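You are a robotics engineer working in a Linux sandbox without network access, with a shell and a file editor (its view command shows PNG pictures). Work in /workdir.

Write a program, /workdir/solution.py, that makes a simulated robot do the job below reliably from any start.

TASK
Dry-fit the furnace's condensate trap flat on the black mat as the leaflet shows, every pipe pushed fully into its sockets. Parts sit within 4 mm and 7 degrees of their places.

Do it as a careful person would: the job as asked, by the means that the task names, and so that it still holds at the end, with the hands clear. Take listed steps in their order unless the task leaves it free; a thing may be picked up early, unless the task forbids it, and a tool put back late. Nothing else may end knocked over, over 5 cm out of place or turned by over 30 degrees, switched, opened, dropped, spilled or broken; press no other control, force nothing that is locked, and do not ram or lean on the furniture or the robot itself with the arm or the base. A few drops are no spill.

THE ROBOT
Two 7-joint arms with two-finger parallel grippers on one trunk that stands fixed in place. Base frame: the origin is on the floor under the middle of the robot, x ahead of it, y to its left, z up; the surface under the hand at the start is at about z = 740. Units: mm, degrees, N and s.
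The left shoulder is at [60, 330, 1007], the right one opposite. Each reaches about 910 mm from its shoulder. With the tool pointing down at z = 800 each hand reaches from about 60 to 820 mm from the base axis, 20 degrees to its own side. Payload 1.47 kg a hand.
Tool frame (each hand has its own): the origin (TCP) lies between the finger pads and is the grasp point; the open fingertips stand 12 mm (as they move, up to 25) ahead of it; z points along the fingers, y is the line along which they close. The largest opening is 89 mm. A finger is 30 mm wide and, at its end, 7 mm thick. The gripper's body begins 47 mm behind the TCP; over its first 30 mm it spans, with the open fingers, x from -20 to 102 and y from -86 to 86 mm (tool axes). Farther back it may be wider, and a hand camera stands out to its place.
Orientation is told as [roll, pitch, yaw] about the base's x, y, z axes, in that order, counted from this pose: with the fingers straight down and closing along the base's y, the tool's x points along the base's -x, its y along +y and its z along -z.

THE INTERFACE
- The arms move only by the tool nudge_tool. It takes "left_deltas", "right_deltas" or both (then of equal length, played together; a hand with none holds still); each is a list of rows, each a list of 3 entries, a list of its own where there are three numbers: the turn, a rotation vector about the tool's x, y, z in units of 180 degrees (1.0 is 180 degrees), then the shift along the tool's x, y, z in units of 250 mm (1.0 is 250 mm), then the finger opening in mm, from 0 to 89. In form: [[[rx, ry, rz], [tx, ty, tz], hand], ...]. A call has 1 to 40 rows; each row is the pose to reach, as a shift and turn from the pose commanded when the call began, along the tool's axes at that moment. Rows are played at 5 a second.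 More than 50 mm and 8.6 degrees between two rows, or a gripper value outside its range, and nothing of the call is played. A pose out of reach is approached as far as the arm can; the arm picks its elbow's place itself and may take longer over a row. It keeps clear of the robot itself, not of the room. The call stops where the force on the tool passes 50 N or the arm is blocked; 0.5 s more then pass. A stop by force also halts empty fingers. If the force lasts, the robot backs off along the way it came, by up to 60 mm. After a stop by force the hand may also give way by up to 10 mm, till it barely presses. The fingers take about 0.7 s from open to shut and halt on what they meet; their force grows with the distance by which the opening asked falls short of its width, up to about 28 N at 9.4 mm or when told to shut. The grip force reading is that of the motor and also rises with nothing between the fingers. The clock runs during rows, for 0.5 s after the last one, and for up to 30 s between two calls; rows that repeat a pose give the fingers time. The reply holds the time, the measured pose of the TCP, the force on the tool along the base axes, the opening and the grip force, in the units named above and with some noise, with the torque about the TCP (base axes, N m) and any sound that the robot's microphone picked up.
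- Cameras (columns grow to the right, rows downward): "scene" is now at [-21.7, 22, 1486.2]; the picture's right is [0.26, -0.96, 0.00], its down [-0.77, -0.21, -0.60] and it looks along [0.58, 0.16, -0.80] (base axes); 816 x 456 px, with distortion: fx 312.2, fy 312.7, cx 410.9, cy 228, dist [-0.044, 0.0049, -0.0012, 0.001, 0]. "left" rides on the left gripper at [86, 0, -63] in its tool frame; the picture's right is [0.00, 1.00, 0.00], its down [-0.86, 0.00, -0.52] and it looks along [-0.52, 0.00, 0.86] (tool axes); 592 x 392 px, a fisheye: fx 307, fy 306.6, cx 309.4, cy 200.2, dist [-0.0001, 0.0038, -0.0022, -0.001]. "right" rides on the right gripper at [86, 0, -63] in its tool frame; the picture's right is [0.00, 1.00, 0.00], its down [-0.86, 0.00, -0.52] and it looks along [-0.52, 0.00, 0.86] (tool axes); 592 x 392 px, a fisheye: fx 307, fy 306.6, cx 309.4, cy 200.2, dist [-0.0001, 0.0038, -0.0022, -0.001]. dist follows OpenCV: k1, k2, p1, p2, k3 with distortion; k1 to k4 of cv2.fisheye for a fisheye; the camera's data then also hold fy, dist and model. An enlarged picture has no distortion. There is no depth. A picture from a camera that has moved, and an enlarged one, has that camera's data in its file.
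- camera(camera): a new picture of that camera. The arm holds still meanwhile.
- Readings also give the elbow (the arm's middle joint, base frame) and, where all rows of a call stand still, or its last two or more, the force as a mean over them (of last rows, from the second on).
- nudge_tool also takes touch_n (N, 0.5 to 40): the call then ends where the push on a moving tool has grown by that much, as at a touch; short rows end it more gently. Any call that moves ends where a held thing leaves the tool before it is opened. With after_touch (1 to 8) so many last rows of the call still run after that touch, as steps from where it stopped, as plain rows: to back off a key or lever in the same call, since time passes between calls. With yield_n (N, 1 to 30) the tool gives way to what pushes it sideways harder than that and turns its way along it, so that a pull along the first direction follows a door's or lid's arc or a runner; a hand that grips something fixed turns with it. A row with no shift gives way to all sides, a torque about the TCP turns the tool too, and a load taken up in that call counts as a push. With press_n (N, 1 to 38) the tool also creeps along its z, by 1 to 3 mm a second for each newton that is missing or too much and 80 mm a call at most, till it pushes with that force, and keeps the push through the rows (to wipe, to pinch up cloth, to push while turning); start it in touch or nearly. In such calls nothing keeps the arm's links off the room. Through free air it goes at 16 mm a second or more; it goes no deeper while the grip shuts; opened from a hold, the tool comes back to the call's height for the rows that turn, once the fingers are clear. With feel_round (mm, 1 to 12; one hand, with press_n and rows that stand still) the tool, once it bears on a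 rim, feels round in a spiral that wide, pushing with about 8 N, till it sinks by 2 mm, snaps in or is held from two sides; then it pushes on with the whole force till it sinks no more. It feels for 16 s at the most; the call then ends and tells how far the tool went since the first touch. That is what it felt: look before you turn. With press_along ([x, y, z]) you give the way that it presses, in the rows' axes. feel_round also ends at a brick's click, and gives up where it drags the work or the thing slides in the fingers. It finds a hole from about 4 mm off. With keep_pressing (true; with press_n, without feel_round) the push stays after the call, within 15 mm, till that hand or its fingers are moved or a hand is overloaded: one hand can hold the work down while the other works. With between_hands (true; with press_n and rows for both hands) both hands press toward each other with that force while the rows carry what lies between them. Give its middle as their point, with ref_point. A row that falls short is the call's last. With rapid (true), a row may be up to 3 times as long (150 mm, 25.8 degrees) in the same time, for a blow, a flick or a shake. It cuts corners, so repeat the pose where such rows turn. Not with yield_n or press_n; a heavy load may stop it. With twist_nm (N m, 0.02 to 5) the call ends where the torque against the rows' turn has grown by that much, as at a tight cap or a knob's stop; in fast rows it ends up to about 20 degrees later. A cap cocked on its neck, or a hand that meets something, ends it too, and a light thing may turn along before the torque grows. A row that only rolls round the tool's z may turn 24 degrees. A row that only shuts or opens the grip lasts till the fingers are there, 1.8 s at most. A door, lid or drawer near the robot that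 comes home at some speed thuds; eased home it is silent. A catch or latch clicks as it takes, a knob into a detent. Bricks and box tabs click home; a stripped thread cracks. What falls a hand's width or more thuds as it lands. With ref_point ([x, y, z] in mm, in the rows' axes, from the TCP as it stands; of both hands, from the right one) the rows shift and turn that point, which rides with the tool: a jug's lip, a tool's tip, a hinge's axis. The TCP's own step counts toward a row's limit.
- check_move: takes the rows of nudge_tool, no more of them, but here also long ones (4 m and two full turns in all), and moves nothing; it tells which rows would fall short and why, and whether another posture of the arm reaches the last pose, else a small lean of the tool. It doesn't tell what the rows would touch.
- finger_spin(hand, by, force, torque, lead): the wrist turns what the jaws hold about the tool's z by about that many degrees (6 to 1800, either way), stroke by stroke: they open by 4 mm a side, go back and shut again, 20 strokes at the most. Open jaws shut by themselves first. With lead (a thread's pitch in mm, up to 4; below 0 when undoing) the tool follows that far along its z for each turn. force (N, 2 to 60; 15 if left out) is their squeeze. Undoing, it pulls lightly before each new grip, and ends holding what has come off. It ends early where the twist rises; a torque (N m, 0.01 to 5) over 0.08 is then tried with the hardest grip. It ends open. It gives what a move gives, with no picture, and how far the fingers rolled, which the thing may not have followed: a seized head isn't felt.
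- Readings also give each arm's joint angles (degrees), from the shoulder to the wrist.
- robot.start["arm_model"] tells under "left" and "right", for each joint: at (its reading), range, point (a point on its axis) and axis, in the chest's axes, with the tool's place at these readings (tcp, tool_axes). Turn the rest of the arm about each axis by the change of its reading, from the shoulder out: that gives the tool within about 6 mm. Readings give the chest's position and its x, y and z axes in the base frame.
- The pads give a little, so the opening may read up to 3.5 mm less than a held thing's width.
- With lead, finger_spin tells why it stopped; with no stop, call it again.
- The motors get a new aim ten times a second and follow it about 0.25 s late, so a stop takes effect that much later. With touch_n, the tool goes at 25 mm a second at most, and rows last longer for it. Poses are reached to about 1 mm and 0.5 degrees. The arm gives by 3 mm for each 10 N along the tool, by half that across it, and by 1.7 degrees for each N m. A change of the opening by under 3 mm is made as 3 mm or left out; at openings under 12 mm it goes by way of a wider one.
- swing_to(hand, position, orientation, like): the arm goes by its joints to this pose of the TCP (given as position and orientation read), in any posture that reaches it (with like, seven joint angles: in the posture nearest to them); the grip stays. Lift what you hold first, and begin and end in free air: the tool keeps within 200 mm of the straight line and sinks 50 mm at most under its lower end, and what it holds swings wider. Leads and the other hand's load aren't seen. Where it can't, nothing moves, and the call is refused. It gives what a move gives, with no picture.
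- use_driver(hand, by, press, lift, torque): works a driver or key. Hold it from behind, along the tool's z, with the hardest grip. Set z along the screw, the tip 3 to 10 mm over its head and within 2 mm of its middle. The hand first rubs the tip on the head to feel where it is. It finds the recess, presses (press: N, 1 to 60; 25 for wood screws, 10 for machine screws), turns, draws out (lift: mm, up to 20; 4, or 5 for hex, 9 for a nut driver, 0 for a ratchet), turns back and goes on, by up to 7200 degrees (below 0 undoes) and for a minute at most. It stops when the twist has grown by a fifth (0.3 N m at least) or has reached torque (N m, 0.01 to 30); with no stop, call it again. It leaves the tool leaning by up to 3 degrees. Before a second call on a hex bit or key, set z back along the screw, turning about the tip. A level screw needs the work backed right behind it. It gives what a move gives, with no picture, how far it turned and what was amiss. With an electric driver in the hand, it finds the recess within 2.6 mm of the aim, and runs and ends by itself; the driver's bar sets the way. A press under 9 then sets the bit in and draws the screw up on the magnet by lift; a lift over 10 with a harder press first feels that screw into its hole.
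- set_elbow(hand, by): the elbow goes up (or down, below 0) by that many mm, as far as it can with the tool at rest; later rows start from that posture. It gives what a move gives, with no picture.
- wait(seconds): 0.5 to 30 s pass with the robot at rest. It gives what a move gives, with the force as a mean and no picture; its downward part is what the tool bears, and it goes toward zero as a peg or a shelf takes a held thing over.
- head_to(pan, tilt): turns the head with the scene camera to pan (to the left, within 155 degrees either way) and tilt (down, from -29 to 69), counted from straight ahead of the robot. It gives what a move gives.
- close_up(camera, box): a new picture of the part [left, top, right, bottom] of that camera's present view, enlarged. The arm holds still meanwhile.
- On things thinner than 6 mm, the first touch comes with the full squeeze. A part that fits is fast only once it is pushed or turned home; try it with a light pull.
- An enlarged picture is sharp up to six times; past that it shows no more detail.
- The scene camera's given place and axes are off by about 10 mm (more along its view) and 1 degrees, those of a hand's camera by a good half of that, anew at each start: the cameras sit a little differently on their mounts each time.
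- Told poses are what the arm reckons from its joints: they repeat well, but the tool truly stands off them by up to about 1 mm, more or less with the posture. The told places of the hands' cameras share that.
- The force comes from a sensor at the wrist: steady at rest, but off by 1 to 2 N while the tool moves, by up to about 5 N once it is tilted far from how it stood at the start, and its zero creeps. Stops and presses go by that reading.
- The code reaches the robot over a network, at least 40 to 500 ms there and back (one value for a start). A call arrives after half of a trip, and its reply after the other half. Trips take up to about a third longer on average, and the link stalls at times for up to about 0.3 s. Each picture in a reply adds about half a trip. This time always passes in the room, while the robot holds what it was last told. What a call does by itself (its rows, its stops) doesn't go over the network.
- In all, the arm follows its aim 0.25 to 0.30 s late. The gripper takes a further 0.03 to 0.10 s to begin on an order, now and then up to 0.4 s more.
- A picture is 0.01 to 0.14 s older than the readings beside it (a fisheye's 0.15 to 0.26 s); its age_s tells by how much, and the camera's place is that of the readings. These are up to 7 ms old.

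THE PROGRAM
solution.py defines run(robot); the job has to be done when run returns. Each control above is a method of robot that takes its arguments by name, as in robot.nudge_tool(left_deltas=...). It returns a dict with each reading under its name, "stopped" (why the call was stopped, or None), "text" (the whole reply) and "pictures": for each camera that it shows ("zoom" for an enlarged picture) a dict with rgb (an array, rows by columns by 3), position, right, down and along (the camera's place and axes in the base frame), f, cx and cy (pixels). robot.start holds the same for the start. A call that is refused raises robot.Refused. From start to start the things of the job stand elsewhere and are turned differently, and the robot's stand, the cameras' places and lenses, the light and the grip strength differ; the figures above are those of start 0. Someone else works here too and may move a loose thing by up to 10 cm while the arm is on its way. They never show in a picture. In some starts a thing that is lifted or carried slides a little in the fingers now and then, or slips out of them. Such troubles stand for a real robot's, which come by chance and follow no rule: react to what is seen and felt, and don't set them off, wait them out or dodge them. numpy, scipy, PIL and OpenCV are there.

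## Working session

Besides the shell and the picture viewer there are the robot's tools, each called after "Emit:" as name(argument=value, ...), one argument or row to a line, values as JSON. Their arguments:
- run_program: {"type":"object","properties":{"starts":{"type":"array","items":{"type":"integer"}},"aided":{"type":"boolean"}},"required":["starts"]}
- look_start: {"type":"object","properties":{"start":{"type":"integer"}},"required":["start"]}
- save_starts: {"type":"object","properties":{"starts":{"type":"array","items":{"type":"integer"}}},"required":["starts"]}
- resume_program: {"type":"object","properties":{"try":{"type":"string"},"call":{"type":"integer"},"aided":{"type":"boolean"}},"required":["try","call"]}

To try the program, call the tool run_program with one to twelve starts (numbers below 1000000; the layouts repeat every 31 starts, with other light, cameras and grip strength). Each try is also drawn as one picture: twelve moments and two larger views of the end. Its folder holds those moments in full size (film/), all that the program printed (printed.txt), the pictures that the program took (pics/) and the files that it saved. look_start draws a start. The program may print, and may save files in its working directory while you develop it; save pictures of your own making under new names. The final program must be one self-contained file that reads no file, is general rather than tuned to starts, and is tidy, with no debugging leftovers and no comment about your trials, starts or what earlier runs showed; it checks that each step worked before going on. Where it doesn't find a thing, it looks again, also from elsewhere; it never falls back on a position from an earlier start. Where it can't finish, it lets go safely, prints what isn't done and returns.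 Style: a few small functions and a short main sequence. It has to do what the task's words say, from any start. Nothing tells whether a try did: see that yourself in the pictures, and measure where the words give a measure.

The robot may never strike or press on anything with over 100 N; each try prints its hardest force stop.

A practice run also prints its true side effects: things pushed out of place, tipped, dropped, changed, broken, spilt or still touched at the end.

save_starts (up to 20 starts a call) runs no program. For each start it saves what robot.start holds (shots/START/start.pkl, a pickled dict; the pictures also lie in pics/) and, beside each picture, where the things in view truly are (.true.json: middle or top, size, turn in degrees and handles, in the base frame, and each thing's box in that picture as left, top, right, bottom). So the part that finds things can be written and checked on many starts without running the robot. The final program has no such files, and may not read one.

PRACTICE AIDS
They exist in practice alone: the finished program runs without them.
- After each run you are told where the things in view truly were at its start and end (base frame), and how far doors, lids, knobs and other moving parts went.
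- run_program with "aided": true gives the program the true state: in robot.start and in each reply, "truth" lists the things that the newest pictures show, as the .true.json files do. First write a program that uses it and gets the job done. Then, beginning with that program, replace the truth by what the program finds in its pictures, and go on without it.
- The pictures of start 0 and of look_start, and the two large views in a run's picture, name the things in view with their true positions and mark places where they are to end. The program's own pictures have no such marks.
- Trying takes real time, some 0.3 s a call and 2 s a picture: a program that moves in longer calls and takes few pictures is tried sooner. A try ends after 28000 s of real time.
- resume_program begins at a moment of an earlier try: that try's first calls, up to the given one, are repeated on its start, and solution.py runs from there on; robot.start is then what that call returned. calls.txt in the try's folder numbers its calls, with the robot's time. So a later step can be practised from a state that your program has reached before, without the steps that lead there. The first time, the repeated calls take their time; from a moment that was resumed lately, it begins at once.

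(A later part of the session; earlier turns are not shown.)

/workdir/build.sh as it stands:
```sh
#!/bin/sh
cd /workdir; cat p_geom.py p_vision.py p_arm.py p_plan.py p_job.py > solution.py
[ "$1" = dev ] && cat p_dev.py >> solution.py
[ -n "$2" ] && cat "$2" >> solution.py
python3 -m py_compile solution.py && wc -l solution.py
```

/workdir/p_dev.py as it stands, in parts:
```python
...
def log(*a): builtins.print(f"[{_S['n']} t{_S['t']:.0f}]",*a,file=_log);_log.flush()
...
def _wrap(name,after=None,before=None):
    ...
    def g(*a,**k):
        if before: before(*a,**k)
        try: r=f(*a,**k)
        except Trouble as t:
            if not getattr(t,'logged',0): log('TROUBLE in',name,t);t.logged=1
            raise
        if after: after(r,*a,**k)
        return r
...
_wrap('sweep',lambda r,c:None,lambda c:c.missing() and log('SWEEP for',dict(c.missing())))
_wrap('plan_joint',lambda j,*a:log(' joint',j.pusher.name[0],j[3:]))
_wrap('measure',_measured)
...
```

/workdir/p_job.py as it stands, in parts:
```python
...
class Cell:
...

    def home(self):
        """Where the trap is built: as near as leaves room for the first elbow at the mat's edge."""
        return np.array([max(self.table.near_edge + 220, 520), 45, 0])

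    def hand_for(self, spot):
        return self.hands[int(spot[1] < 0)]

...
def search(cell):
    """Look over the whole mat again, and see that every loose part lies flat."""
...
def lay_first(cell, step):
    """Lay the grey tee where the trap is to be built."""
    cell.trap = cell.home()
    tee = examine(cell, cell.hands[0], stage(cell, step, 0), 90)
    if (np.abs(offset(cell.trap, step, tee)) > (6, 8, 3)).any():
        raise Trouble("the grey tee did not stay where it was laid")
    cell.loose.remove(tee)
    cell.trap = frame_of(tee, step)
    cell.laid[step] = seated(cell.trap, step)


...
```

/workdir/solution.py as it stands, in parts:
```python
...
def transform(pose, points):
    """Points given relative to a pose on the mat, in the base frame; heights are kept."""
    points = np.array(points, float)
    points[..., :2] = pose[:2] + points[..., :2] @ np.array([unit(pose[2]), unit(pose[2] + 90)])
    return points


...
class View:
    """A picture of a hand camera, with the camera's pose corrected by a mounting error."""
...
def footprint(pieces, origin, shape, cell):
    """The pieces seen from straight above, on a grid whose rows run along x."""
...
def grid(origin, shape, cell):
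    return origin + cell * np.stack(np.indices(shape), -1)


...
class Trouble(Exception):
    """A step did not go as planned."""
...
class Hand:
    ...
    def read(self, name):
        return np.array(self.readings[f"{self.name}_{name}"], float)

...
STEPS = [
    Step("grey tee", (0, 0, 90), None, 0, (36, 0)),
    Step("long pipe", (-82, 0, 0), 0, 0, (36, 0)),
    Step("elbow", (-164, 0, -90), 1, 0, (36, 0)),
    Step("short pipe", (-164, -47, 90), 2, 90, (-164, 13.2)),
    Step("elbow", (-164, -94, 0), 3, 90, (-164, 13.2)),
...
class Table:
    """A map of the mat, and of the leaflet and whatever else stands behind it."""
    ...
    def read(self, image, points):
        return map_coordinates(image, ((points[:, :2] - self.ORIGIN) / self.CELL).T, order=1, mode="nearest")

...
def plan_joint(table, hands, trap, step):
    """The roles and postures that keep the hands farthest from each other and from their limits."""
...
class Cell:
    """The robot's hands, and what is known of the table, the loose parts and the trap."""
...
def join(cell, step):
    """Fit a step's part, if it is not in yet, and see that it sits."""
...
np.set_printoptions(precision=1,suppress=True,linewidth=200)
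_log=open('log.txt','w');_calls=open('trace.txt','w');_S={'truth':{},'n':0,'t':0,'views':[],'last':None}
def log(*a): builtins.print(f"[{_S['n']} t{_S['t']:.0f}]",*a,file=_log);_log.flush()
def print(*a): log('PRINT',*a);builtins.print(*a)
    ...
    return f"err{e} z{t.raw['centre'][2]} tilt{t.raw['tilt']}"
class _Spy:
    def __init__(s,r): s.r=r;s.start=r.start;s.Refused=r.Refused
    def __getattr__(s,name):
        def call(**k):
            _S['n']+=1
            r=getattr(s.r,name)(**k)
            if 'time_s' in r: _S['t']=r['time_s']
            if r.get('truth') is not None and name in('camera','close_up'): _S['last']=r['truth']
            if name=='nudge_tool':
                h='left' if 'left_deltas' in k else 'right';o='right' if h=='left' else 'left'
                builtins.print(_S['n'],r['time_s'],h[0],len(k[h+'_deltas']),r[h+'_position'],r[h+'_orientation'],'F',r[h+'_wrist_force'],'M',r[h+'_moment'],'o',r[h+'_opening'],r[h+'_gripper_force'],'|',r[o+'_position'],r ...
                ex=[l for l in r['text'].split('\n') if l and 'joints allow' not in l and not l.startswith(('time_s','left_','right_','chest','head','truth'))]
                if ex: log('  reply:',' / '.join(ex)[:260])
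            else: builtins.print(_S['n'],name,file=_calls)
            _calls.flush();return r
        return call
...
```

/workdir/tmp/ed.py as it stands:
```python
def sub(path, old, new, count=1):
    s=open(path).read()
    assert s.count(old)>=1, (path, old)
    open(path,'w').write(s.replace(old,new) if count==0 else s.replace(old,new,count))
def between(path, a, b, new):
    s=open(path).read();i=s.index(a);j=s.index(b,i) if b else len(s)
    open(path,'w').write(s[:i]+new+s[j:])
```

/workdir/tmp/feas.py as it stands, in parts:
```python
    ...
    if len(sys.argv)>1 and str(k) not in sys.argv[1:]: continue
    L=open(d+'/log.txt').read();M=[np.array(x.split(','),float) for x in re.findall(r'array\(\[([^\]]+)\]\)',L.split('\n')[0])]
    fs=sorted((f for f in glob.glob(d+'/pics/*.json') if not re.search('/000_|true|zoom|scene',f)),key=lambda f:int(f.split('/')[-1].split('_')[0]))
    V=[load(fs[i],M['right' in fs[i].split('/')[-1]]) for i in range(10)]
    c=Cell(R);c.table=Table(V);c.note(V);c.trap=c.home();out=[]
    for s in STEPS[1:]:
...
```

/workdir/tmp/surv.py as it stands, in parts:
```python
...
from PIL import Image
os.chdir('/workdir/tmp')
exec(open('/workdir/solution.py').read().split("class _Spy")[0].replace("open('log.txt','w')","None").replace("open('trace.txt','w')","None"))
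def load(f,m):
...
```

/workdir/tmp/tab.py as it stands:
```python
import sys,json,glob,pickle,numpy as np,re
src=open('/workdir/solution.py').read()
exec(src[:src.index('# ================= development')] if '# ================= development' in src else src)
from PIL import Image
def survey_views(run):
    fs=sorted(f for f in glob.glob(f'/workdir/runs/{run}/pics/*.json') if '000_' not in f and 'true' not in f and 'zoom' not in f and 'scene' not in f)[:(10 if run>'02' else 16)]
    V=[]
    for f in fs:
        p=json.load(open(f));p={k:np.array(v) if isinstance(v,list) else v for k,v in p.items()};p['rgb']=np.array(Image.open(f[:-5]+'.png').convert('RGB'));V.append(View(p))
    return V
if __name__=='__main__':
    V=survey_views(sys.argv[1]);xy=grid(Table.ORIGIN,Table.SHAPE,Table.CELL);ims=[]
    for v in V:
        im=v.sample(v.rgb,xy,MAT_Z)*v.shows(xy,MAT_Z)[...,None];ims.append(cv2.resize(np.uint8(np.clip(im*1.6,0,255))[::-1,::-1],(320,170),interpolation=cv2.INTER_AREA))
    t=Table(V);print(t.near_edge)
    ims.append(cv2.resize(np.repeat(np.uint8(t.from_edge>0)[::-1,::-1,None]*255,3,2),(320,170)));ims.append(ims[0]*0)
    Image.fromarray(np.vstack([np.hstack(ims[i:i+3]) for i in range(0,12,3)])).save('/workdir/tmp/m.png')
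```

```bash
cd /workdir && export OMP_NUM_THREADS=1 && cat > tmp/site.py.txt <<'E'
import sys,os,time
os.chdir('/workdir/tmp')
exec(open('/workdir/solution.py').read().split("class _Spy")[0].replace("open('log.txt','w')","None").replace("open('trace.txt','w')","None"))
class R: start={}
def fake(edge,depth,y,yaw):
    t=Table.__new__(Table);t.near_edge=edge;xy=grid(t.ORIGIN,t.SHAPE,t.CELL)
    C=transform(np.array([edge+depth,y,yaw]),[(-101,-213,0),(-101,213,0),(96,213,0),(96,-213,0)]);C=np.vstack([C,C+(400,0,0)])
    wall=footprint([C],t.ORIGIN,t.SHAPE,t.CELL);mat=(wall==0)&(xy[...,0]>=edge)&(np.abs(xy[...,1]-60)<680)
    t.from_edge=distance_transform_edt(mat)*2.5;wall=cv2.dilate(wall,np.ones((1,23)));t.from_wall=(distance_transform_edt(1-wall)-wall.cumsum(axis=0))*2.5
    return t
def ok(t,H,trap):
    for s in STEPS[:0:-1]:
        try: plan_joint(t,H,trap,s)
        except Trouble: return '%2d'%STEPS.index(s)
    return 'ok'
if __name__=='__main__':
  H=Cell(R).hands
  for edge,depth,y,yaw in eval(sys.argv[1]):
    t=fake(edge,depth,y,yaw);t0=time.process_time()
    builtins.print(edge,depth,y,yaw,' | '.join('y%d: '%Y+' '.join(ok(t,H,np.array([max(edge+220,520)+5,Y,A])) for A in(0,15,-15)) for Y in(45,125,-35,205,-115)),'%.0fs'%(time.process_time()-t0),flush=True)
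E
cp tmp/site.py.txt tmp/sites.py; (timeout 550 python3 tmp/sites.py "[(e,445,y,a) for e in(330,) for y,a in((-30,0),(-100,17),(-100,-17),(50,17),(50,-17),(200,17),(200,-17))]+[(280,445,50,0),(280,445,-100,17),(280,480,-100,17)]" > tmp/f1.txt 2>&1 & timeout 550 python3 tmp/sites.py "[(e,d,y,a) for e,d in((430,445),(430,490)) for y,a in((-30,0),(-100,17),(50,17),(50,-17),(200,-17))]" > tmp/f2.txt 2>&1; wait); cat tmp/f1.txt tmp/f2.txt
```

```text
330 445 -30 0 y45: ok 12 12 | y125: ok 12 12 | y-35: ok 12 12 | y205: 12 12 12 | y-115:  8 12 12 2s
330 445 -100 17 y45: 12 12 12 | y125: 12 12 12 | y-35: 12 12 12 | y205:  8 13 12 | y-115: 12 12 12 1s
330 445 -100 -17 y45: ok ok ok | y125: ok ok ok | y-35: 12 13 12 | y205: ok ok 12 | y-115: 12 13 12 3s
330 445 50 17 y45: 12 12 12 | y125: 12 12 12 | y-35: ok  8 ok | y205: 12 12 12 | y-115: ok ok ok 2s
330 445 50 -17 y45: 12 13 12 | y125: ok 13  2 | y-35: 12 12 12 | y205: 12 ok 12 | y-115: 12 12 12 2s
330 445 200 17 y45: ok ok ok | y125: ok ok  9 | y-35: ok ok ok | y205: 12 12 12 | y-115: ok ok ok 4s
330 445 200 -17 y45: 12 12 12 | y125: 12 12 12 | y-35: 12 12 12 | y205: 12 13 12 | y-115: 11 ok ok 1s
280 445 50 0 y45: 12 12 12 | y125: 12 12 12 | y-35: 12 12 12 | y205: 12 12 12 | y-115: 12 12 12 1s
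280 445 -100 17 y45: 12 12 12 | y125: 12 13 12 | y-35: 12 12 12 | y205:  8 13 12 | y-115: 12 12 12 1s
280 480 -100 17 y45: 12 12 12 | y125: 12 12 12 | y-35: 12 12 12 | y205:  8  8 12 | y-115: 12 12 11 1s
430 445 -30 0 y45:  1 12 12 | y125: 12 12 12 | y-35:  8 12 12 | y205: 12 12 12 | y-115: 13 13 12 1s
430 445 -100 17 y45: 12 12 12 | y125: 12 12 12 | y-35: 12 12 12 | y205: 11 13 12 | y-115: 13 13 12 1s
430 445 50 17 y45: 12 12 12 | y125: 12 12 12 | y-35: ok 12 ok | y205: 12 12 12 | y-115: 13 13 11 1s
430 445 50 -17 y45: 12 13 12 | y125: 12 13 12 | y-35: 12 12 12 | y205: 12 11 12 | y-115: 13 13 12 1s
430 445 200 -17 y45: 12 12 12 | y125: 12 12 12 | y-35: 12 12 12 | y205: 12 13 12 | y-115: 13 13 11 1s
430 490 -30 0 y45: ok ok 12 | y125: 12 11 12 | y-35: ok 12 ok | y205: 12 11 12 | y-115: 13 13 11 2s
430 490 -100 17 y45: 12 12 12 | y125: 12 11 12 | y-35: ok 12 ok | y205: 11 11 12 | y-115: 13 13 11 1s
430 490 50 17 y45: ok ok 12 | y125: 12 11 12 | y-35: ok 12 ok | y205: 12 12 12 | y-115: 13 13 11 2s
430 490 50 -17 y45: ok  8 12 | y125: 12 11 12 | y-35: 12 12 12 | y205: 11 11 12 | y-115: 13 13 12 1s
430 490 200 -17 y45: 12 12 12 | y125: 12 11 12 | y-35: 12 12 ok | y205: 12 11 12 | y-115: 13 13 11 1s
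```

```bash
cd /workdir && export OMP_NUM_THREADS=1 && python3 - <<'E'
import sys,re;sys.path.insert(0,'tmp')
from ed import *
between('p_job.py',"    def home(self):","    def hand_for","")
sub('p_job.py',"cell.trap = cell.home()","cell.trap = building_site(cell.table, cell.hands)")
s=open('p_plan.py').read().rstrip('\n')+'''


def building_site(table, hands):
    """Where the trap is built: close by, but with the first elbow on the mat and every joint within reach."""
    nearest = table.near_edge + 220
    for spare, x, yaw, y in product((5, 0), (max(nearest, 520), nearest), (0, 15, -15), (45, -35, 125, -115, 205)):
        with suppress(Trouble):
            for step in STEPS[:0:-1]:
                plan_joint(table, hands, np.array([x + spare, y, yaw]), step)
            return np.array([x, y, yaw], float)
    raise Trouble("there is no room for the trap")


'''
open('p_plan.py','w').write(s)
sub('tmp/feas.py','c.home()','building_site(c.table,c.hands)')
sub('p_dev.py',"_wrap('plan_joint',lambda j,*a:log(' joint',j.pusher.name[0],j[3:]))","_wrap('building_site',lambda r,*a:(_S.update(quiet=0),log('site',r)),lambda *a:_S.update(quiet=1))\n_wrap('plan_joint',lambda j,*a:_S.get('quiet') or log(' joint',j.pusher.name[0],j[3:]))")
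sub('p_dev.py',"if not getattr(t,'logged',0):","if not getattr(t,'logged',0) and not(name=='plan_joint' and _S.get('quiet')):")
E
./build.sh dev; cat > tmp/sites2.py <<'E'
import sys,glob,json,re,os
from PIL import Image
os.chdir('/workdir/tmp')
exec(open('/workdir/solution.py').read().split("class _Spy")[0].replace("open('log.txt','w')","None").replace("open('trace.txt','w')","None"))
def load(f,m):
    p=json.load(open(f));p={k:np.array(v) if isinstance(v,list) else v for k,v in p.items()};p['rgb']=np.array(Image.open(f[:-5]+'.png').convert('RGB'));return View(p,m)
class R: start={}
for d in sorted(glob.glob('/workdir/runs/0[23][1478]_start*')):
    if '/021_' in d: continue
    L=open(d+'/log.txt').read();M=[np.array(x.split(','),float) for x in re.findall(r'array\(\[([^\]]+)\]\)',L.split('\n')[0])]
    fs=sorted((f for f in glob.glob(d+'/pics/*.json') if not re.search('/000_|true|zoom|scene',f)),key=lambda f:int(f.split('/')[-1].split('_')[0]))
    t=Table([load(fs[i],M['right' in fs[i].split('/')[-1]]) for i in range(10)])
    builtins.print(d.split('start')[1],building_site(t,Cell(R).hands),end=';',flush=True)
E
(timeout 560 python3 tmp/mock.py 2 > tmp/f1.txt 2>&1 & timeout 560 python3 tmp/sites2.py; wait); echo; cat tmp/f1.txt | cut -c1-200; grep "site\|TROUBLE" tmp/mock/2/log.txt | head -5
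```

```text
1578 solution.py
0 [547.5  45.    0. ];1 [547.5  45.    0. ];11 [597.5  45.    0. ];12 [647.5  45.    0. ];13 [547.5  45.    0. ];14 [520.  45.   0.];15 [547.5  45.    0. ];3 [647.5  45.    0. ];5 [520.  45.   0.];7 [647.5  45.    0. ];8 [547.5  45.    0. ];9 [647.5  45.    0. ];10 [547.5  45.    0. ];14 [520.  45.   0.];15 [547.5  45.    0. ];2 [547.5  45.    0. ];4 [547.5  45.    0. ];6 [547.5  45.    0. ];0 [547.5  45.    0. ];1 [547.5  45.    0. ];10 [547.5  45.    0. ];11 [597.5  45.    0. ];13 [547.5  45.    0. ];14 [520.  45.   0.];15 [547.5  45.    0. ];2 [547.5  45.    0. ];4 [547.5  45.    0. ];5 [520.  45.   0.];6 [547.5  45.    0. ];8 [547.5  45.    0. ];1 [547.5  45.    0. ];10 [547.5  45.    0. ];11 [597.5  45.    0. ];14 [520.  45.   0.];33 [547.5  45.    0. ];34 [647.5  45.    0. ];35 [547.5  45.    0. ];36 [520.  45.   0.];38 [647.5  45.    0. ];40 [647.5  45.    0. ];43 [650.  45.   0.];46 [547.5  45.    0. ];
MOCK 2 OK 14 t1537 edge 319 [704.5 193.1 -16.3] {'out of reach': 32, ' carry': 15}
[42 t96] site [ 540. -115.    0.]
```

```bash
cd /workdir && mkdir -p old/v032 && cp p_*.py old/v032/ && ./build.sh dev
```

```text
1578 solution.py
```

Emit:
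run_program(
  starts=[38,31,32,37,39,41,42,44,45,65,69,71],
  aided=true,
)

```text
start 38: the program ran to its end; ended at 2476 s after 1086 calls; force stops 0; side effects: none; picture: runs/032_start38/film.png
truly, at the start (base frame, mm): grey trap tee middle [636.0, 218.0, 757.0], turned -120.0 degrees; long drain pipe middle [597.0, 553.0, 753.0], turned -100.0 degrees; trap elbow middle [645.0, 108.0, 757.0], turned -24.0 degrees; short drain pipe middle [729.0, 277.0, 753.0], turned -86.0 degrees; trap elbow middle [560.0, -313.0, 757.0], turned 170.0 degrees; medium drain pipe middle [554.0, 466.0, 753.0], turned -107.0 degrees; white trap tee middle [636.0, -10.0, 757.0], turned 31.0 degrees; medium drain pipe middle [526.0, 333.0, 753.0], turned -112.0 degrees; short drain pipe middle [670.0, 402.0, 753.0], turned -125.0 degrees; hose barb middle [663.0, -226.0, 757.0], turned -87.0 degrees; short drain pipe middle [833.0, 529.0, 753.0], turned -76.0 degrees; cleanout cap middle [768.0, -6.0, 757.0], turned -106.0 degrees; short drain pipe middle [794.0, 370.0, 753.0], turned -20.0 degrees; threaded adapter middle [653.0, -111.0, 757.0], turned -63.0 degrees
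truly, at the end (base frame, mm): grey trap tee middle [644.0, 55.0, 757.0], turned 91.0 degrees; long drain pipe middle [562.0, 44.0, 756.0], turned -89.0 degrees; trap elbow middle [490.0, 33.0, 757.0], turned -89.0 degrees; short drain pipe middle [481.0, -5.0, 756.0], turned -179.0 degrees; trap elbow middle [491.0, -42.0, 757.0], turned 1.0 degrees; medium drain pipe middle [670.0, -48.0, 755.0], turned -89.0 degrees; white trap tee middle [606.0, -59.0, 757.0], turned -89.0 degrees; medium drain pipe middle [544.0, -51.0, 756.0], turned -88.0 degrees; short drain pipe middle [644.0, 93.0, 756.0], turned -180.0 degrees; hose barb middle [608.0, -132.0, 757.0], turned 85.0 degrees; short drain pipe middle [691.0, 47.0, 756.0], turned -89.0 degrees; cleanout cap middle [714.0, 47.0, 757.0], turned -88.0 degrees; short drain pipe middle [607.0, -96.0, 756.0], turned -180.0 degrees; threaded adapter middle [643.0, 127.0, 757.0], turned 87.0 degrees

start 31: the program ran to its end; ended at 2188 s after 1039 calls; force stops 0; side effects: none; picture: runs/032_start31/film.png
truly, at the start (base frame, mm): grey trap tee middle [636.0, 285.0, 757.0], turned 149.0 degrees; long drain pipe middle [488.0, 539.0, 753.0], turned -74.0 degrees; trap elbow middle [432.0, -38.0, 757.0], turned -34.0 degrees; short drain pipe middle [546.0, 312.0, 753.0], turned -110.0 degrees; trap elbow middle [721.0, -213.0, 757.0], turned 0.0 degrees; medium drain pipe middle [445.0, 324.0, 753.0], turned -71.0 degrees; white trap tee middle [507.0, 176.0, 757.0], turned 109.0 degrees; medium drain pipe middle [409.0, 413.0, 753.0], turned -96.0 degrees; short drain pipe middle [590.0, 421.0, 753.0], turned -113.0 degrees; hose barb middle [406.0, -135.0, 757.0], turned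 -69.0 degrees; short drain pipe middle [620.0, 515.0, 753.0], turned -74.0 degrees; cleanout cap middle [753.0, -74.0, 757.0], turned -111.0 degrees; short drain pipe middle [717.0, 351.0, 753.0], turned -16.0 degrees; threaded adapter middle [546.0, -125.0, 757.0], turned -66.0 degrees
truly, at the end (base frame, mm): grey trap tee middle [546.0, 59.0, 757.0], turned 91.0 degrees; long drain pipe middle [464.0, 48.0, 756.0], turned -89.0 degrees; trap elbow middle [392.0, 36.0, 757.0], turned -89.0 degrees; short drain pipe middle [382.0, -1.0, 756.0], turned 180.0 degrees; trap elbow middle [392.0, -39.0, 757.0], turned 0.0 degrees; medium drain pipe middle [445.0, -47.0, 756.0], turned -88.0 degrees; white trap tee middle [507.0, -55.0, 757.0], turned -90.0 degrees; medium drain pipe middle [570.0, -46.0, 755.0], turned -91.0 degrees; short drain pipe middle [545.0, 97.0, 756.0], turned 1.0 degrees; hose barb middle [507.0, -128.0, 757.0], turned 84.0 degrees; short drain pipe middle [594.0, 50.0, 756.0], turned -89.0 degrees; cleanout cap middle [617.0, 51.0, 757.0], turned -89.0 degrees; short drain pipe middle [507.0, -93.0, 756.0], turned -180.0 degrees; threaded adapter middle [545.0, 131.0, 757.0], turned 83.0 degrees

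start 32: the program ran to its end; ended at 2226 s after 930 calls; force stops 0; side effects: none; picture: runs/032_start32/film.png
truly, at the start (base frame, mm): grey trap tee middle [493.0, -104.0, 757.0], turned 136.0 degrees; long drain pipe middle [452.0, 472.0, 753.0], turned -73.0 degrees; trap elbow middle [455.0, 15.0, 757.0], turned 121.0 degrees; short drain pipe middle [524.0, 268.0, 753.0], turned -96.0 degrees; trap elbow middle [398.0, -343.0, 757.0], turned -157.0 degrees; medium drain pipe middle [480.0, 398.0, 753.0], turned -75.0 degrees; white trap tee middle [577.0, -451.0, 757.0], turned -130.0 degrees; medium drain pipe middle [430.0, 273.0, 753.0], turned -95.0 degrees; short drain pipe middle [619.0, 355.0, 753.0], turned -101.0 degrees; hose barb middle [518.0, -301.0, 757.0], turned -85.0 degrees; short drain pipe middle [714.0, 435.0, 753.0], turned -56.0 degrees; cleanout cap middle [588.0, -232.0, 757.0], turned -70.0 degrees; short drain pipe middle [704.0, 235.0, 753.0], turned 12.0 degrees; threaded adapter middle [590.0, -321.0, 757.0], turned -60.0 degrees; leaflet middle [773.0, -31.0, 873.0], turned -89.0 degrees
truly, at the end (base frame, mm): grey trap tee middle [547.0, 55.0, 757.0], turned 94.0 degrees; long drain pipe middle [466.0, 40.0, 756.0], turned -86.0 degrees; trap elbow middle [394.0, 26.0, 757.0], turned -86.0 degrees; short drain pipe middle [387.0, -12.0, 756.0], turned -177.0 degrees; trap elbow middle [398.0, -49.0, 757.0], turned 3.0 degrees; medium drain pipe middle [576.0, -49.0, 755.0], turned 92.0 degrees; white trap tee middle [514.0, -61.0, 757.0], turned -87.0 degrees; medium drain pipe middle [451.0, -56.0, 756.0], turned -86.0 degrees; short drain pipe middle [545.0, 93.0, 756.0], turned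 -177.0 degrees; hose barb middle [518.0, -134.0, 757.0], turned 4.0 degrees; short drain pipe middle [595.0, 48.0, 756.0], turned 94.0 degrees; cleanout cap middle [618.0, 50.0, 757.0], turned -87.0 degrees; short drain pipe middle [516.0, -99.0, 756.0], turned -176.0 degrees; threaded adapter middle [543.0, 128.0, 757.0], turned 93.0 degrees

start 37: the program ran to its end; ended at 2221 s after 1059 calls; force stops 0; side effects: none; picture: runs/032_start37/film.png
truly, at the start (base frame, mm): grey trap tee middle [605.0, 115.0, 757.0], turned -166.0 degrees; long drain pipe middle [502.0, 404.0, 753.0], turned -85.0 degrees; trap elbow middle [434.0, -71.0, 757.0], turned -51.0 degrees; short drain pipe middle [637.0, 192.0, 753.0], turned -98.0 degrees; trap elbow middle [695.0, -199.0, 757.0], turned -49.0 degrees; medium drain pipe middle [457.0, 319.0, 753.0], turned -85.0 degrees; white trap tee middle [454.0, 68.0, 757.0], turned -133.0 degrees; medium drain pipe middle [465.0, 257.0, 753.0], turned -103.0 degrees; short drain pipe middle [592.0, 293.0, 753.0], turned -66.0 degrees; hose barb middle [605.0, -357.0, 757.0], turned -84.0 degrees; short drain pipe middle [672.0, 322.0, 753.0], turned -87.0 degrees; cleanout cap middle [537.0, -146.0, 757.0], turned -73.0 degrees; short drain pipe middle [715.0, 227.0, 753.0], turned -4.0 degrees; threaded adapter middle [580.0, -245.0, 757.0], turned -60.0 degrees
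truly, at the end (base frame, mm): grey trap tee middle [540.0, 59.0, 757.0], turned 91.0 degrees; long drain pipe middle [458.0, 48.0, 756.0], turned -89.0 degrees; trap elbow middle [385.0, 36.0, 757.0], turned -90.0 degrees; short drain pipe middle [375.0, -1.0, 756.0], turned 179.0 degrees; trap elbow middle [385.0, -39.0, 757.0], turned 1.0 degrees; medium drain pipe middle [563.0, -44.0, 755.0], turned -89.0 degrees; white trap tee middle [500.0, -55.0, 757.0], turned -89.0 degrees; medium drain pipe middle [438.0, -47.0, 756.0], turned -88.0 degrees; short drain pipe middle [539.0, 98.0, 756.0], turned 1.0 degrees; hose barb middle [502.0, -128.0, 757.0], turned 97.0 degrees; short drain pipe middle [587.0, 51.0, 756.0], turned -89.0 degrees; cleanout cap middle [610.0, 51.0, 757.0], turned -89.0 degrees; short drain pipe middle [501.0, -92.0, 756.0], turned -178.0 degrees; threaded adapter middle [538.0, 132.0, 757.0], turned 89.0 degrees

start 39: the program ran to its end; ended at 2268 s after 1050 calls; force stops 0; side effects: none; picture: runs/032_start39/film.png
truly, at the start (base frame, mm): grey trap tee middle [614.0, 145.0, 757.0], turned -56.0 degrees; long drain pipe middle [475.0, 451.0, 753.0], turned -112.0 degrees; trap elbow middle [468.0, -4.0, 757.0], turned -25.0 degrees; short drain pipe middle [544.0, 280.0, 753.0], turned -115.0 degrees; trap elbow middle [482.0, -119.0, 757.0], turned 141.0 degrees; medium drain pipe middle [514.0, 363.0, 753.0], turned -58.0 degrees; white trap tee middle [656.0, 19.0, 757.0], turned -131.0 degrees; medium drain pipe middle [419.0, 179.0, 753.0], turned -79.0 degrees; short drain pipe middle [612.0, 355.0, 753.0], turned -63.0 degrees; hose barb middle [432.0, -274.0, 757.0], turned -92.0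 degrees; short drain pipe middle [732.0, 409.0, 753.0], turned -75.0 degrees; cleanout cap middle [564.0, -221.0, 757.0], turned -64.0 degrees; short drain pipe middle [644.0, 260.0, 753.0], turned 9.0 degrees; threaded adapter middle [732.0, -333.0, 757.0], turned -99.0 degrees
truly, at the end (base frame, mm): grey trap tee middle [545.0, 51.0, 757.0], turned 89.0 degrees; long drain pipe middle [463.0, 42.0, 756.0], turned -91.0 degrees; trap elbow middle [387.0, -41.0, 757.0], turned -1.0 degrees; short drain pipe middle [379.0, -3.0, 756.0], turned 178.0 degrees; trap elbow middle [390.0, 34.0, 757.0], turned -92.0 degrees; medium drain pipe middle [565.0, -53.0, 755.0], turned -91.0 degrees; white trap tee middle [502.0, -61.0, 757.0], turned -91.0 degrees; medium drain pipe middle [440.0, -51.0, 756.0], turned -90.0 degrees; short drain pipe middle [546.0, 89.0, 756.0], turned -1.0 degrees; hose barb middle [500.0, -134.0, 757.0], turned 87.0 degrees; short drain pipe middle [592.0, 41.0, 756.0], turned -91.0 degrees; cleanout cap middle [615.0, 41.0, 757.0], turned -91.0 degrees; short drain pipe middle [501.0, -99.0, 756.0], turned 179.0 degrees; threaded adapter middle [546.0, 124.0, 757.0], turned 80.0 degrees

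start 41: the program ran to its end; ended at 2163 s after 986 calls; force stops 0; side effects: none; picture: runs/032_start41/film.png
truly, at the start (base frame, mm): grey trap tee middle [391.0, -100.0, 757.0], turned -76.0 degrees; long drain pipe middle [504.0, 359.0, 753.0], turned -77.0 degrees; trap elbow middle [583.0, -227.0, 757.0], turned -15.0 degrees; short drain pipe middle [606.0, 67.0, 753.0], turned -88.0 degrees; trap elbow middle [446.0, -244.0, 757.0], turned -146.0 degrees; medium drain pipe middle [404.0, 236.0, 753.0], turned -89.0 degrees; white trap tee middle [495.0, -65.0, 757.0], turned 77.0 degrees; medium drain pipe middle [435.0, 91.0, 753.0], turned -92.0 degrees; short drain pipe middle [607.0, 259.0, 753.0], turned -55.0 degrees; hose barb middle [454.0, -393.0, 757.0], turned -89.0 degrees; short drain pipe middle [508.0, 203.0, 753.0], turned -118.0 degrees; cleanout cap middle [639.0, -296.0, 757.0], turned -68.0 degrees; short drain pipe middle [643.0, 178.0, 753.0], turned 2.0 degrees; threaded adapter middle [740.0, -388.0, 757.0], turned -112.0 degrees
truly, at the end (base frame, mm): grey trap tee middle [552.0, 53.0, 757.0], turned 92.0 degrees; long drain pipe middle [471.0, 40.0, 756.0], turned -88.0 degrees; trap elbow middle [402.0, -48.0, 757.0], turned 2.0 degrees; short drain pipe middle [600.0, 45.0, 756.0], turned -88.0 degrees; trap elbow middle [399.0, 27.0, 757.0], turned -88.0 degrees; medium drain pipe middle [455.0, -55.0, 756.0], turned -87.0 degrees; white trap tee middle [517.0, -61.0, 757.0], turned -87.0 degrees; medium drain pipe middle [581.0, -49.0, 755.0], turned -88.0 degrees; short drain pipe middle [551.0, 91.0, 756.0], turned 3.0 degrees; hose barb middle [521.0, -134.0, 757.0], turned 97.0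 degrees; short drain pipe middle [391.0, -11.0, 756.0], turned -178.0 degrees; cleanout cap middle [623.0, 46.0, 757.0], turned -87.0 degrees; short drain pipe middle [519.0, -99.0, 756.0], turned 3.0 degrees; threaded adapter middle [549.0, 125.0, 757.0], turned 92.0 degrees

start 42: the program ran to its end; ended at 2081 s after 976 calls; force stops 0; side effects: none; picture: runs/032_start42/film.png
truly, at the start (base frame, mm): grey trap tee middle [683.0, 31.0, 757.0], turned 69.0 degrees; long drain pipe middle [479.0, 364.0, 753.0], turned -88.0 degrees; trap elbow middle [717.0, -139.0, 757.0], turned -153.0 degrees; short drain pipe middle [652.0, 165.0, 753.0], turned -52.0 degrees; trap elbow middle [603.0, -278.0, 757.0], turned 91.0 degrees; medium drain pipe middle [550.0, 311.0, 753.0], turned -88.0 degrees; white trap tee middle [481.0, -62.0, 757.0], turned -138.0 degrees; medium drain pipe middle [555.0, 207.0, 753.0], turned -114.0 degrees; short drain pipe middle [648.0, 273.0, 753.0], turned -81.0 degrees; hose barb middle [496.0, -327.0, 757.0], turned -123.0 degrees; short drain pipe middle [671.0, 398.0, 753.0], turned -110.0 degrees; cleanout cap middle [747.0, -245.0, 757.0], turned -94.0 degrees; short drain pipe middle [774.0, 153.0, 753.0], turned 14.0 degrees; threaded adapter middle [637.0, -404.0, 757.0], turned -112.0 degrees
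truly, at the end (base frame, mm): grey trap tee middle [594.0, 53.0, 757.0], turned 92.0 degrees; long drain pipe middle [512.0, 40.0, 756.0], turned -88.0 degrees; trap elbow middle [440.0, 29.0, 757.0], turned -89.0 degrees; short drain pipe middle [431.0, -9.0, 756.0], turned 1.0 degrees; trap elbow middle [442.0, -46.0, 757.0], turned 2.0 degrees; medium drain pipe middle [620.0, -51.0, 755.0], turned -89.0 degrees; white trap tee middle [557.0, -62.0, 757.0], turned -89.0 degrees; medium drain pipe middle [494.0, -54.0, 756.0], turned -88.0 degrees; short drain pipe middle [593.0, 91.0, 756.0], turned -178.0 degrees; hose barb middle [558.0, -135.0, 757.0], turned 86.0 degrees; short drain pipe middle [642.0, 45.0, 756.0], turned -88.0 degrees; cleanout cap middle [665.0, 46.0, 757.0], turned -88.0 degrees; short drain pipe middle [557.0, -100.0, 756.0], turned 1.0 degrees; threaded adapter middle [591.0, 125.0, 757.0], turned 93.0 degrees

start 44: the program ran to its end; ended at 1995 s after 993 calls; force stops 0; side effects: none; picture: runs/032_start44/film.png
truly, at the start (base frame, mm): grey trap tee middle [645.0, 139.0, 757.0], turned -47.0 degrees; long drain pipe middle [438.0, 560.0, 753.0], turned -79.0 degrees; trap elbow middle [492.0, -62.0, 757.0], turned 8.0 degrees; short drain pipe middle [506.0, 381.0, 753.0], turned -120.0 degrees; trap elbow middle [709.0, -25.0, 757.0], turned 46.0 degrees; medium drain pipe middle [420.0, 480.0, 753.0], turned -124.0 degrees; white trap tee middle [524.0, 134.0, 757.0], turned 134.0 degrees; medium drain pipe middle [442.0, 307.0, 753.0], turned -76.0 degrees; short drain pipe middle [623.0, 437.0, 753.0], turned -125.0 degrees; hose barb middle [488.0, -248.0, 757.0], turned -52.0 degrees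; short drain pipe middle [611.0, 502.0, 753.0], turned -91.0 degrees; cleanout cap middle [670.0, -162.0, 757.0], turned -124.0 degrees; short drain pipe middle [681.0, 341.0, 753.0], turned 33.0 degrees; threaded adapter middle [589.0, -243.0, 757.0], turned -88.0 degrees
truly, at the end (base frame, mm): grey trap tee middle [549.0, 51.0, 757.0], turned 91.0 degrees; long drain pipe middle [467.0, 40.0, 756.0], turned -89.0 degrees; trap elbow middle [395.0, 30.0, 757.0], turned -89.0 degrees; short drain pipe middle [385.0, -8.0, 756.0], turned -180.0 degrees; trap elbow middle [396.0, -45.0, 757.0], turned 1.0 degrees; medium drain pipe middle [574.0, -51.0, 755.0], turned 91.0 degrees; white trap tee middle [510.0, -62.0, 757.0], turned -89.0 degrees; medium drain pipe middle [448.0, -53.0, 756.0], turned -89.0 degrees; short drain pipe middle [549.0, 90.0, 756.0], turned 179.0 degrees; hose barb middle [511.0, -135.0, 757.0], turned 97.0 degrees; short drain pipe middle [596.0, 42.0, 756.0], turned -89.0 degrees; cleanout cap middle [619.0, 42.0, 757.0], turned -89.0 degrees; short drain pipe middle [511.0, -99.0, 756.0], turned -178.0 degrees; threaded adapter middle [550.0, 123.0, 757.0], turned 85.0 degrees

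start 45: the program ran to its end; ended at 2708 s after 1163 calls; force stops 0; side effects: none; picture: runs/032_start45/film.png
truly, at the start (base frame, mm): grey trap tee middle [587.0, 56.0, 757.0], turned -96.0 degrees; long drain pipe middle [417.0, 380.0, 753.0], turned -93.0 degrees; trap elbow middle [478.0, 83.0, 757.0], turned 140.0 degrees; short drain pipe middle [499.0, 164.0, 753.0], turned -104.0 degrees; trap elbow middle [602.0, -147.0, 757.0], turned 103.0 degrees; medium drain pipe middle [422.0, 298.0, 753.0], turned -91.0 degrees; white trap tee middle [594.0, -28.0, 757.0], turned 114.0 degrees; medium drain pipe middle [360.0, 233.0, 753.0], turned -112.0 degrees; short drain pipe middle [558.0, 272.0, 753.0], turned -79.0 degrees; hose barb middle [449.0, -328.0, 757.0], turned -54.0 degrees; short drain pipe middle [610.0, 411.0, 753.0], turned -89.0 degrees; cleanout cap middle [526.0, -162.0, 757.0], turned -54.0 degrees; short drain pipe middle [614.0, 172.0, 753.0], turned 7.0 degrees; threaded adapter middle [539.0, -260.0, 757.0], turned -91.0 degrees
truly, at the end (base frame, mm): grey trap tee middle [518.0, 50.0, 757.0], turned 89.0 degrees; long drain pipe middle [436.0, 42.0, 756.0], turned -91.0 degrees; trap elbow middle [362.0, -42.0, 757.0], turned -1.0 degrees; short drain pipe middle [353.0, -4.0, 756.0], turned 178.0 degrees; trap elbow middle [364.0, 33.0, 757.0], turned -91.0 degrees; medium drain pipe middle [539.0, -54.0, 755.0], turned -91.0 degrees; white trap tee middle [476.0, -63.0, 757.0], turned -91.0 degrees; medium drain pipe middle [414.0, -52.0, 756.0], turned -90.0 degrees; short drain pipe middle [519.0, 88.0, 756.0], turned 179.0 degrees; hose barb middle [475.0, -135.0, 757.0], turned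 93.0 degrees; short drain pipe middle [565.0, 39.0, 756.0], turned -91.0 degrees; cleanout cap middle [588.0, 39.0, 757.0], turned -91.0 degrees; short drain pipe middle [475.0, -100.0, 756.0], turned 178.0 degrees; threaded adapter middle [519.0, 123.0, 757.0], turned 92.0 degrees

start 65: the program ran to its end; ended at 2044 s after 1006 calls; force stops 0; side effects: none; picture: runs/032_start65/film.png
truly, at the start (base frame, mm): grey trap tee middle [735.0, 57.0, 757.0], turned -12.0 degrees; long drain pipe middle [598.0, 527.0, 753.0], turned -106.0 degrees; trap elbow middle [537.0, 133.0, 757.0], turned 16.0 degrees; short drain pipe middle [715.0, 355.0, 753.0], turned -111.0 degrees; trap elbow middle [649.0, -34.0, 757.0], turned -104.0 degrees; medium drain pipe middle [494.0, 402.0, 753.0], turned -64.0 degrees; white trap tee middle [618.0, -392.0, 757.0], turned -155.0 degrees; medium drain pipe middle [618.0, 286.0, 753.0], turned -64.0 degrees; short drain pipe middle [713.0, 422.0, 753.0], turned -92.0 degrees; hose barb middle [626.0, -191.0, 757.0], turned -70.0 degrees; short drain pipe middle [609.0, 424.0, 753.0], turned -109.0 degrees; cleanout cap middle [809.0, -64.0, 757.0], turned -125.0 degrees; short drain pipe middle [722.0, 277.0, 753.0], turned 18.0 degrees; threaded adapter middle [830.0, -201.0, 757.0], turned -77.0 degrees
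truly, at the end (base frame, mm): grey trap tee middle [646.0, 56.0, 757.0], turned 89.0 degrees; long drain pipe middle [564.0, 47.0, 756.0], turned -90.0 degrees; trap elbow middle [491.0, 38.0, 757.0], turned -90.0 degrees; short drain pipe middle [604.0, -95.0, 756.0], turned 179.0 degrees; trap elbow middle [491.0, -37.0, 757.0], turned 0.0 degrees; medium drain pipe middle [668.0, -49.0, 755.0], turned -91.0 degrees; white trap tee middle [605.0, -57.0, 757.0], turned -91.0 degrees; medium drain pipe middle [543.0, -47.0, 756.0], turned -90.0 degrees; short drain pipe middle [694.0, 46.0, 756.0], turned -90.0 degrees; hose barb middle [603.0, -130.0, 757.0], turned 89.0 degrees; short drain pipe middle [647.0, 93.0, 756.0], turned 179.0 degrees; cleanout cap middle [717.0, 46.0, 757.0], turned -91.0 degrees; short drain pipe middle [481.0, 0.0, 756.0], turned 178.0 degrees; threaded adapter middle [647.0, 127.0, 757.0], turned 77.0 degrees

start 69: the program ran to its end; ended at 2717 s after 1049 calls; force stops 0; side effects: none; picture: runs/032_start69/film.png
truly, at the start (base frame, mm): grey trap tee middle [636.0, 218.0, 757.0], turned -120.0 degrees; long drain pipe middle [598.0, 553.0, 753.0], turned -100.0 degrees; trap elbow middle [645.0, 108.0, 757.0], turned -24.0 degrees; short drain pipe middle [729.0, 276.0, 753.0], turned -86.0 degrees; trap elbow middle [560.0, -313.0, 757.0], turned 170.0 degrees; medium drain pipe middle [554.0, 466.0, 753.0], turned -107.0 degrees; white trap tee middle [636.0, -11.0, 757.0], turned 31.0 degrees; medium drain pipe middle [526.0, 332.0, 753.0], turned -112.0 degrees; short drain pipe middle [670.0, 402.0, 753.0], turned -125.0 degrees; hose barb middle [663.0, -227.0, 757.0], turned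 -87.0 degrees; short drain pipe middle [833.0, 529.0, 753.0], turned -76.0 degrees; cleanout cap middle [768.0, -6.0, 757.0], turned -106.0 degrees; short drain pipe middle [794.0, 369.0, 753.0], turned -20.0 degrees; threaded adapter middle [653.0, -111.0, 757.0], turned -63.0 degrees
truly, at the end (base frame, mm): grey trap tee middle [643.0, 55.0, 757.0], turned 87.0 degrees; long drain pipe middle [560.0, 50.0, 756.0], turned -93.0 degrees; trap elbow middle [487.0, 43.0, 757.0], turned -3.0 degrees; short drain pipe middle [476.0, 7.0, 756.0], turned 177.0 degrees; trap elbow middle [484.0, -31.0, 757.0], turned -3.0 degrees; medium drain pipe middle [660.0, -49.0, 755.0], turned -93.0 degrees; white trap tee middle [597.0, -56.0, 757.0], turned -92.0 degrees; medium drain pipe middle [535.0, -43.0, 756.0], turned -93.0 degrees; short drain pipe middle [595.0, -100.0, 755.0], turned 177.0 degrees; hose barb middle [663.0, -227.0, 757.0], turned -87.0 degrees; short drain pipe middle [719.0, 43.0, 753.0], turned -93.0 degrees; cleanout cap middle [819.0, -161.0, 757.0], turned -105.0 degrees; short drain pipe middle [645.0, 94.0, 756.0], turned -84.0 degrees; threaded adapter middle [723.0, -271.0, 757.0], turned 117.0 degrees
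Not done: the right hand did not reach its goal. Still to fit: short pipe, adapter, cap, barb.

start 71: the program ran to its end; ended at 2863 s after 1215 calls; force stops 0; side effects: none; picture: runs/032_start71/film.png
truly, at the start (base frame, mm): grey trap tee middle [587.0, 241.0, 757.0], turned -143.0 degrees; long drain pipe middle [657.0, 533.0, 753.0], turned -98.0 degrees; trap elbow middle [507.0, -124.0, 757.0], turned 114.0 degrees; short drain pipe middle [697.0, 281.0, 753.0], turned -110.0 degrees; trap elbow middle [596.0, -366.0, 757.0], turned 45.0 degrees; medium drain pipe middle [527.0, 403.0, 753.0], turned -98.0 degrees; white trap tee middle [689.0, 6.0, 757.0], turned 78.0 degrees; medium drain pipe middle [576.0, 329.0, 753.0], turned -82.0 degrees; short drain pipe middle [706.0, 344.0, 753.0], turned -65.0 degrees; hose barb middle [626.0, -233.0, 757.0], turned -121.0 degrees; short drain pipe middle [672.0, 412.0, 753.0], turned -82.0 degrees; cleanout cap middle [770.0, -162.0, 757.0], turned -113.0 degrees; short drain pipe middle [809.0, 345.0, 753.0], turned 34.0 degrees; threaded adapter middle [719.0, -297.0, 757.0], turned -109.0 degrees
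truly, at the end (base frame, mm): grey trap tee middle [648.0, 52.0, 757.0], turned 91.0 degrees; long drain pipe middle [567.0, 40.0, 756.0], turned -88.0 degrees; trap elbow middle [494.0, 28.0, 757.0], turned -88.0 degrees; short drain pipe middle [486.0, -10.0, 756.0], turned -179.0 degrees; trap elbow middle [496.0, -48.0, 757.0], turned 1.0 degrees; medium drain pipe middle [674.0, -52.0, 755.0], turned -88.0 degrees; white trap tee middle [611.0, -64.0, 757.0], turned -88.0 degrees; medium drain pipe middle [548.0, -56.0, 756.0], turned -88.0 degrees; short drain pipe middle [612.0, -101.0, 756.0], turned 2.0 degrees; hose barb middle [613.0, -136.0, 757.0], turned 91.0 degrees; short drain pipe middle [696.0, 43.0, 756.0], turned -89.0 degrees; cleanout cap middle [719.0, 43.0, 757.0], turned -89.0 degrees; short drain pipe middle [648.0, 89.0, 756.0], turned 175.0 degrees; threaded adapter middle [647.0, 123.0, 757.0], turned 87.0 degrees
```

```bash
cd /workdir && export OMP_NUM_THREADS=1 && python3 tmp/gframe.py $(cd runs; ls -d 032_start*) 2>&1 | cut -c1-130; for k in 38 31 32 37 39 41 42 44 45 65 69 71; do echo "== $k $(grep -c INSPECT runs/032_start$k/log.txt) inspections"; grep "TROUBLE\|LEVEL\|SHOVE\|SWEEP" runs/032_start$k/log.txt | cut -c1-120 | uniq | head -8; done
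```

```text
032_start31 best 1.6 joint 1.9 | G yaw vs best: truth 0.1 seen -0.1 | G-frame: truth yaw 2.3 seen yaw 2.2 best yaw 2.0
032_start32 best 2.6 joint 1.6 | G yaw vs best: truth 0.5 seen 0.1 | G-frame: truth yaw 2.5 seen yaw 2.4 best yaw 2.3
032_start37 best 2.0 joint 1.7 | G yaw vs best: truth -0.1 seen 0.0 | G-frame: truth yaw 2.7 seen yaw 2.7 best yaw 2.7
032_start38 best 1.8 joint 2.2 | G yaw vs best: truth -0.2 seen 0.0 | G-frame: truth yaw 2.2 seen yaw 1.8 best yaw 1.9
032_start39 best 2.0 joint 1.6 | G yaw vs best: truth 0.0 seen 0.3 | G-frame: truth yaw 2.2 seen yaw 2.4 best yaw 2.2
032_start41 best 1.9 joint 2.6 | G yaw vs best: truth -0.6 seen -0.2 | G-frame: truth yaw 3.5 seen yaw 2.8 best yaw 2.5
032_start42 best 1.6 joint 1.4 | G yaw vs best: truth 0.3 seen 0.0 | G-frame: truth yaw 2.6 seen yaw 2.0 best yaw 1.9
032_start44 best 1.8 joint 2.2 | G yaw vs best: truth 0.3 seen -0.8 | G-frame: truth yaw 2.5 seen yaw 3.4 best yaw 2.2
032_start45 best 2.1 joint 1.6 | G yaw vs best: truth -0.1 seen -0.0 | G-frame: truth yaw 2.2 seen yaw 2.2 best yaw 2.2
032_start65 best 1.3 joint 1.3 | G yaw vs best: truth -0.4 seen -0.4 | G-frame: truth yaw 2.2 seen yaw 2.2 best yaw 1.6
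032_start69 best 319.5 joint 402.1 | G yaw vs best: truth 21.8 seen 21.8 | G-frame: truth yaw 404.0 seen yaw 404.0 best yaw 393.6
032_start71 best 1.3 joint 1.5 | G yaw vs best: truth -0.5 seen -0.4 | G-frame: truth yaw 3.4 seen yaw 3.0 best yaw 1.9
== 38 3 inspections
[43 t178] TROUBLE in carry the white tee has moved
[66 t234] SWEEP for {'short pipe': 1}
== 31 2 inspections
[575 t1206] TROUBLE in carry the short pipe has moved
== 32 1 inspections
== 37 1 inspections
[58 t195] TROUBLE in carry the grey tee has moved
[224 t559] TROUBLE in carry the left hand was stopped: stopped in row 8 (left hand): the held thing left the tool; the c
[957 t1985] TROUBLE in carry the right hand met something on its way down
== 39 1 inspections
[79 t225] TROUBLE in carry the right hand was stopped: stopped in row 4 (right hand): the held thing left the tool; the 
[405 t908] TROUBLE in carry the left hand was stopped: stopped in row 3 (left hand): the held thing left the tool; the c
[482 t1090] TROUBLE in push_home the right hand did not reach its goal
== 41 1 inspections
[93 t276] TROUBLE in examine the long pipe is not where it was
== 42 1 inspections
[416 t924] TROUBLE in carry the short pipe has moved
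== 44 1 inspections
[123 t318] TROUBLE in carry the elbow has moved
== 45 3 inspections
[535 t1228] TROUBLE in carry the left hand met something on its way down
[617 t1431] TROUBLE in carry the left hand was stopped: stopped in row 6 (left hand): the held thing left the tool; the 
[748 t1742] TROUBLE in carry the right hand was stopped: stopped in row 1 (right hand): the held thing left the tool; th
[883 t2060] TROUBLE in push_home the right hand did not reach its goal
== 65 2 inspections
== 69 0 inspections
[87 t244] TROUBLE in carry the left hand met something on its way down
[188 t485] TROUBLE in carry the elbow has moved
[472 t1108] TROUBLE in carry the right hand was stopped: stopped in row 3 (right hand): the held thing left the tool; th
[760 t1723] TROUBLE in push_home the right hand did not reach its goal
[787 t1813] TROUBLE in push_home the right hand did not reach its goal
[813 t1905] TROUBLE in push_home the right hand did not reach its goal
[839 t1993] TROUBLE in push_home the right hand did not reach its goal
[865 t2083] TROUBLE in push_home the right hand did not reach its goal
== 71 4 inspections
[442 t986] TROUBLE in carry the left hand was stopped: stopped in row 9 (left hand): the held thing left the tool; the c
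[534 t1208] TROUBLE in push_home the left hand did not reach its goal
[560 t1299] TROUBLE in push_home the left hand did not reach its goal
[586 t1390] TROUBLE in push_home the left hand did not reach its goal
[612 t1480] TROUBLE in push_home the left hand did not reach its goal
[638 t1571] TROUBLE in push_home the left hand did not reach its goal
[775 t1887] TROUBLE in push_home the right hand did not reach its goal
```

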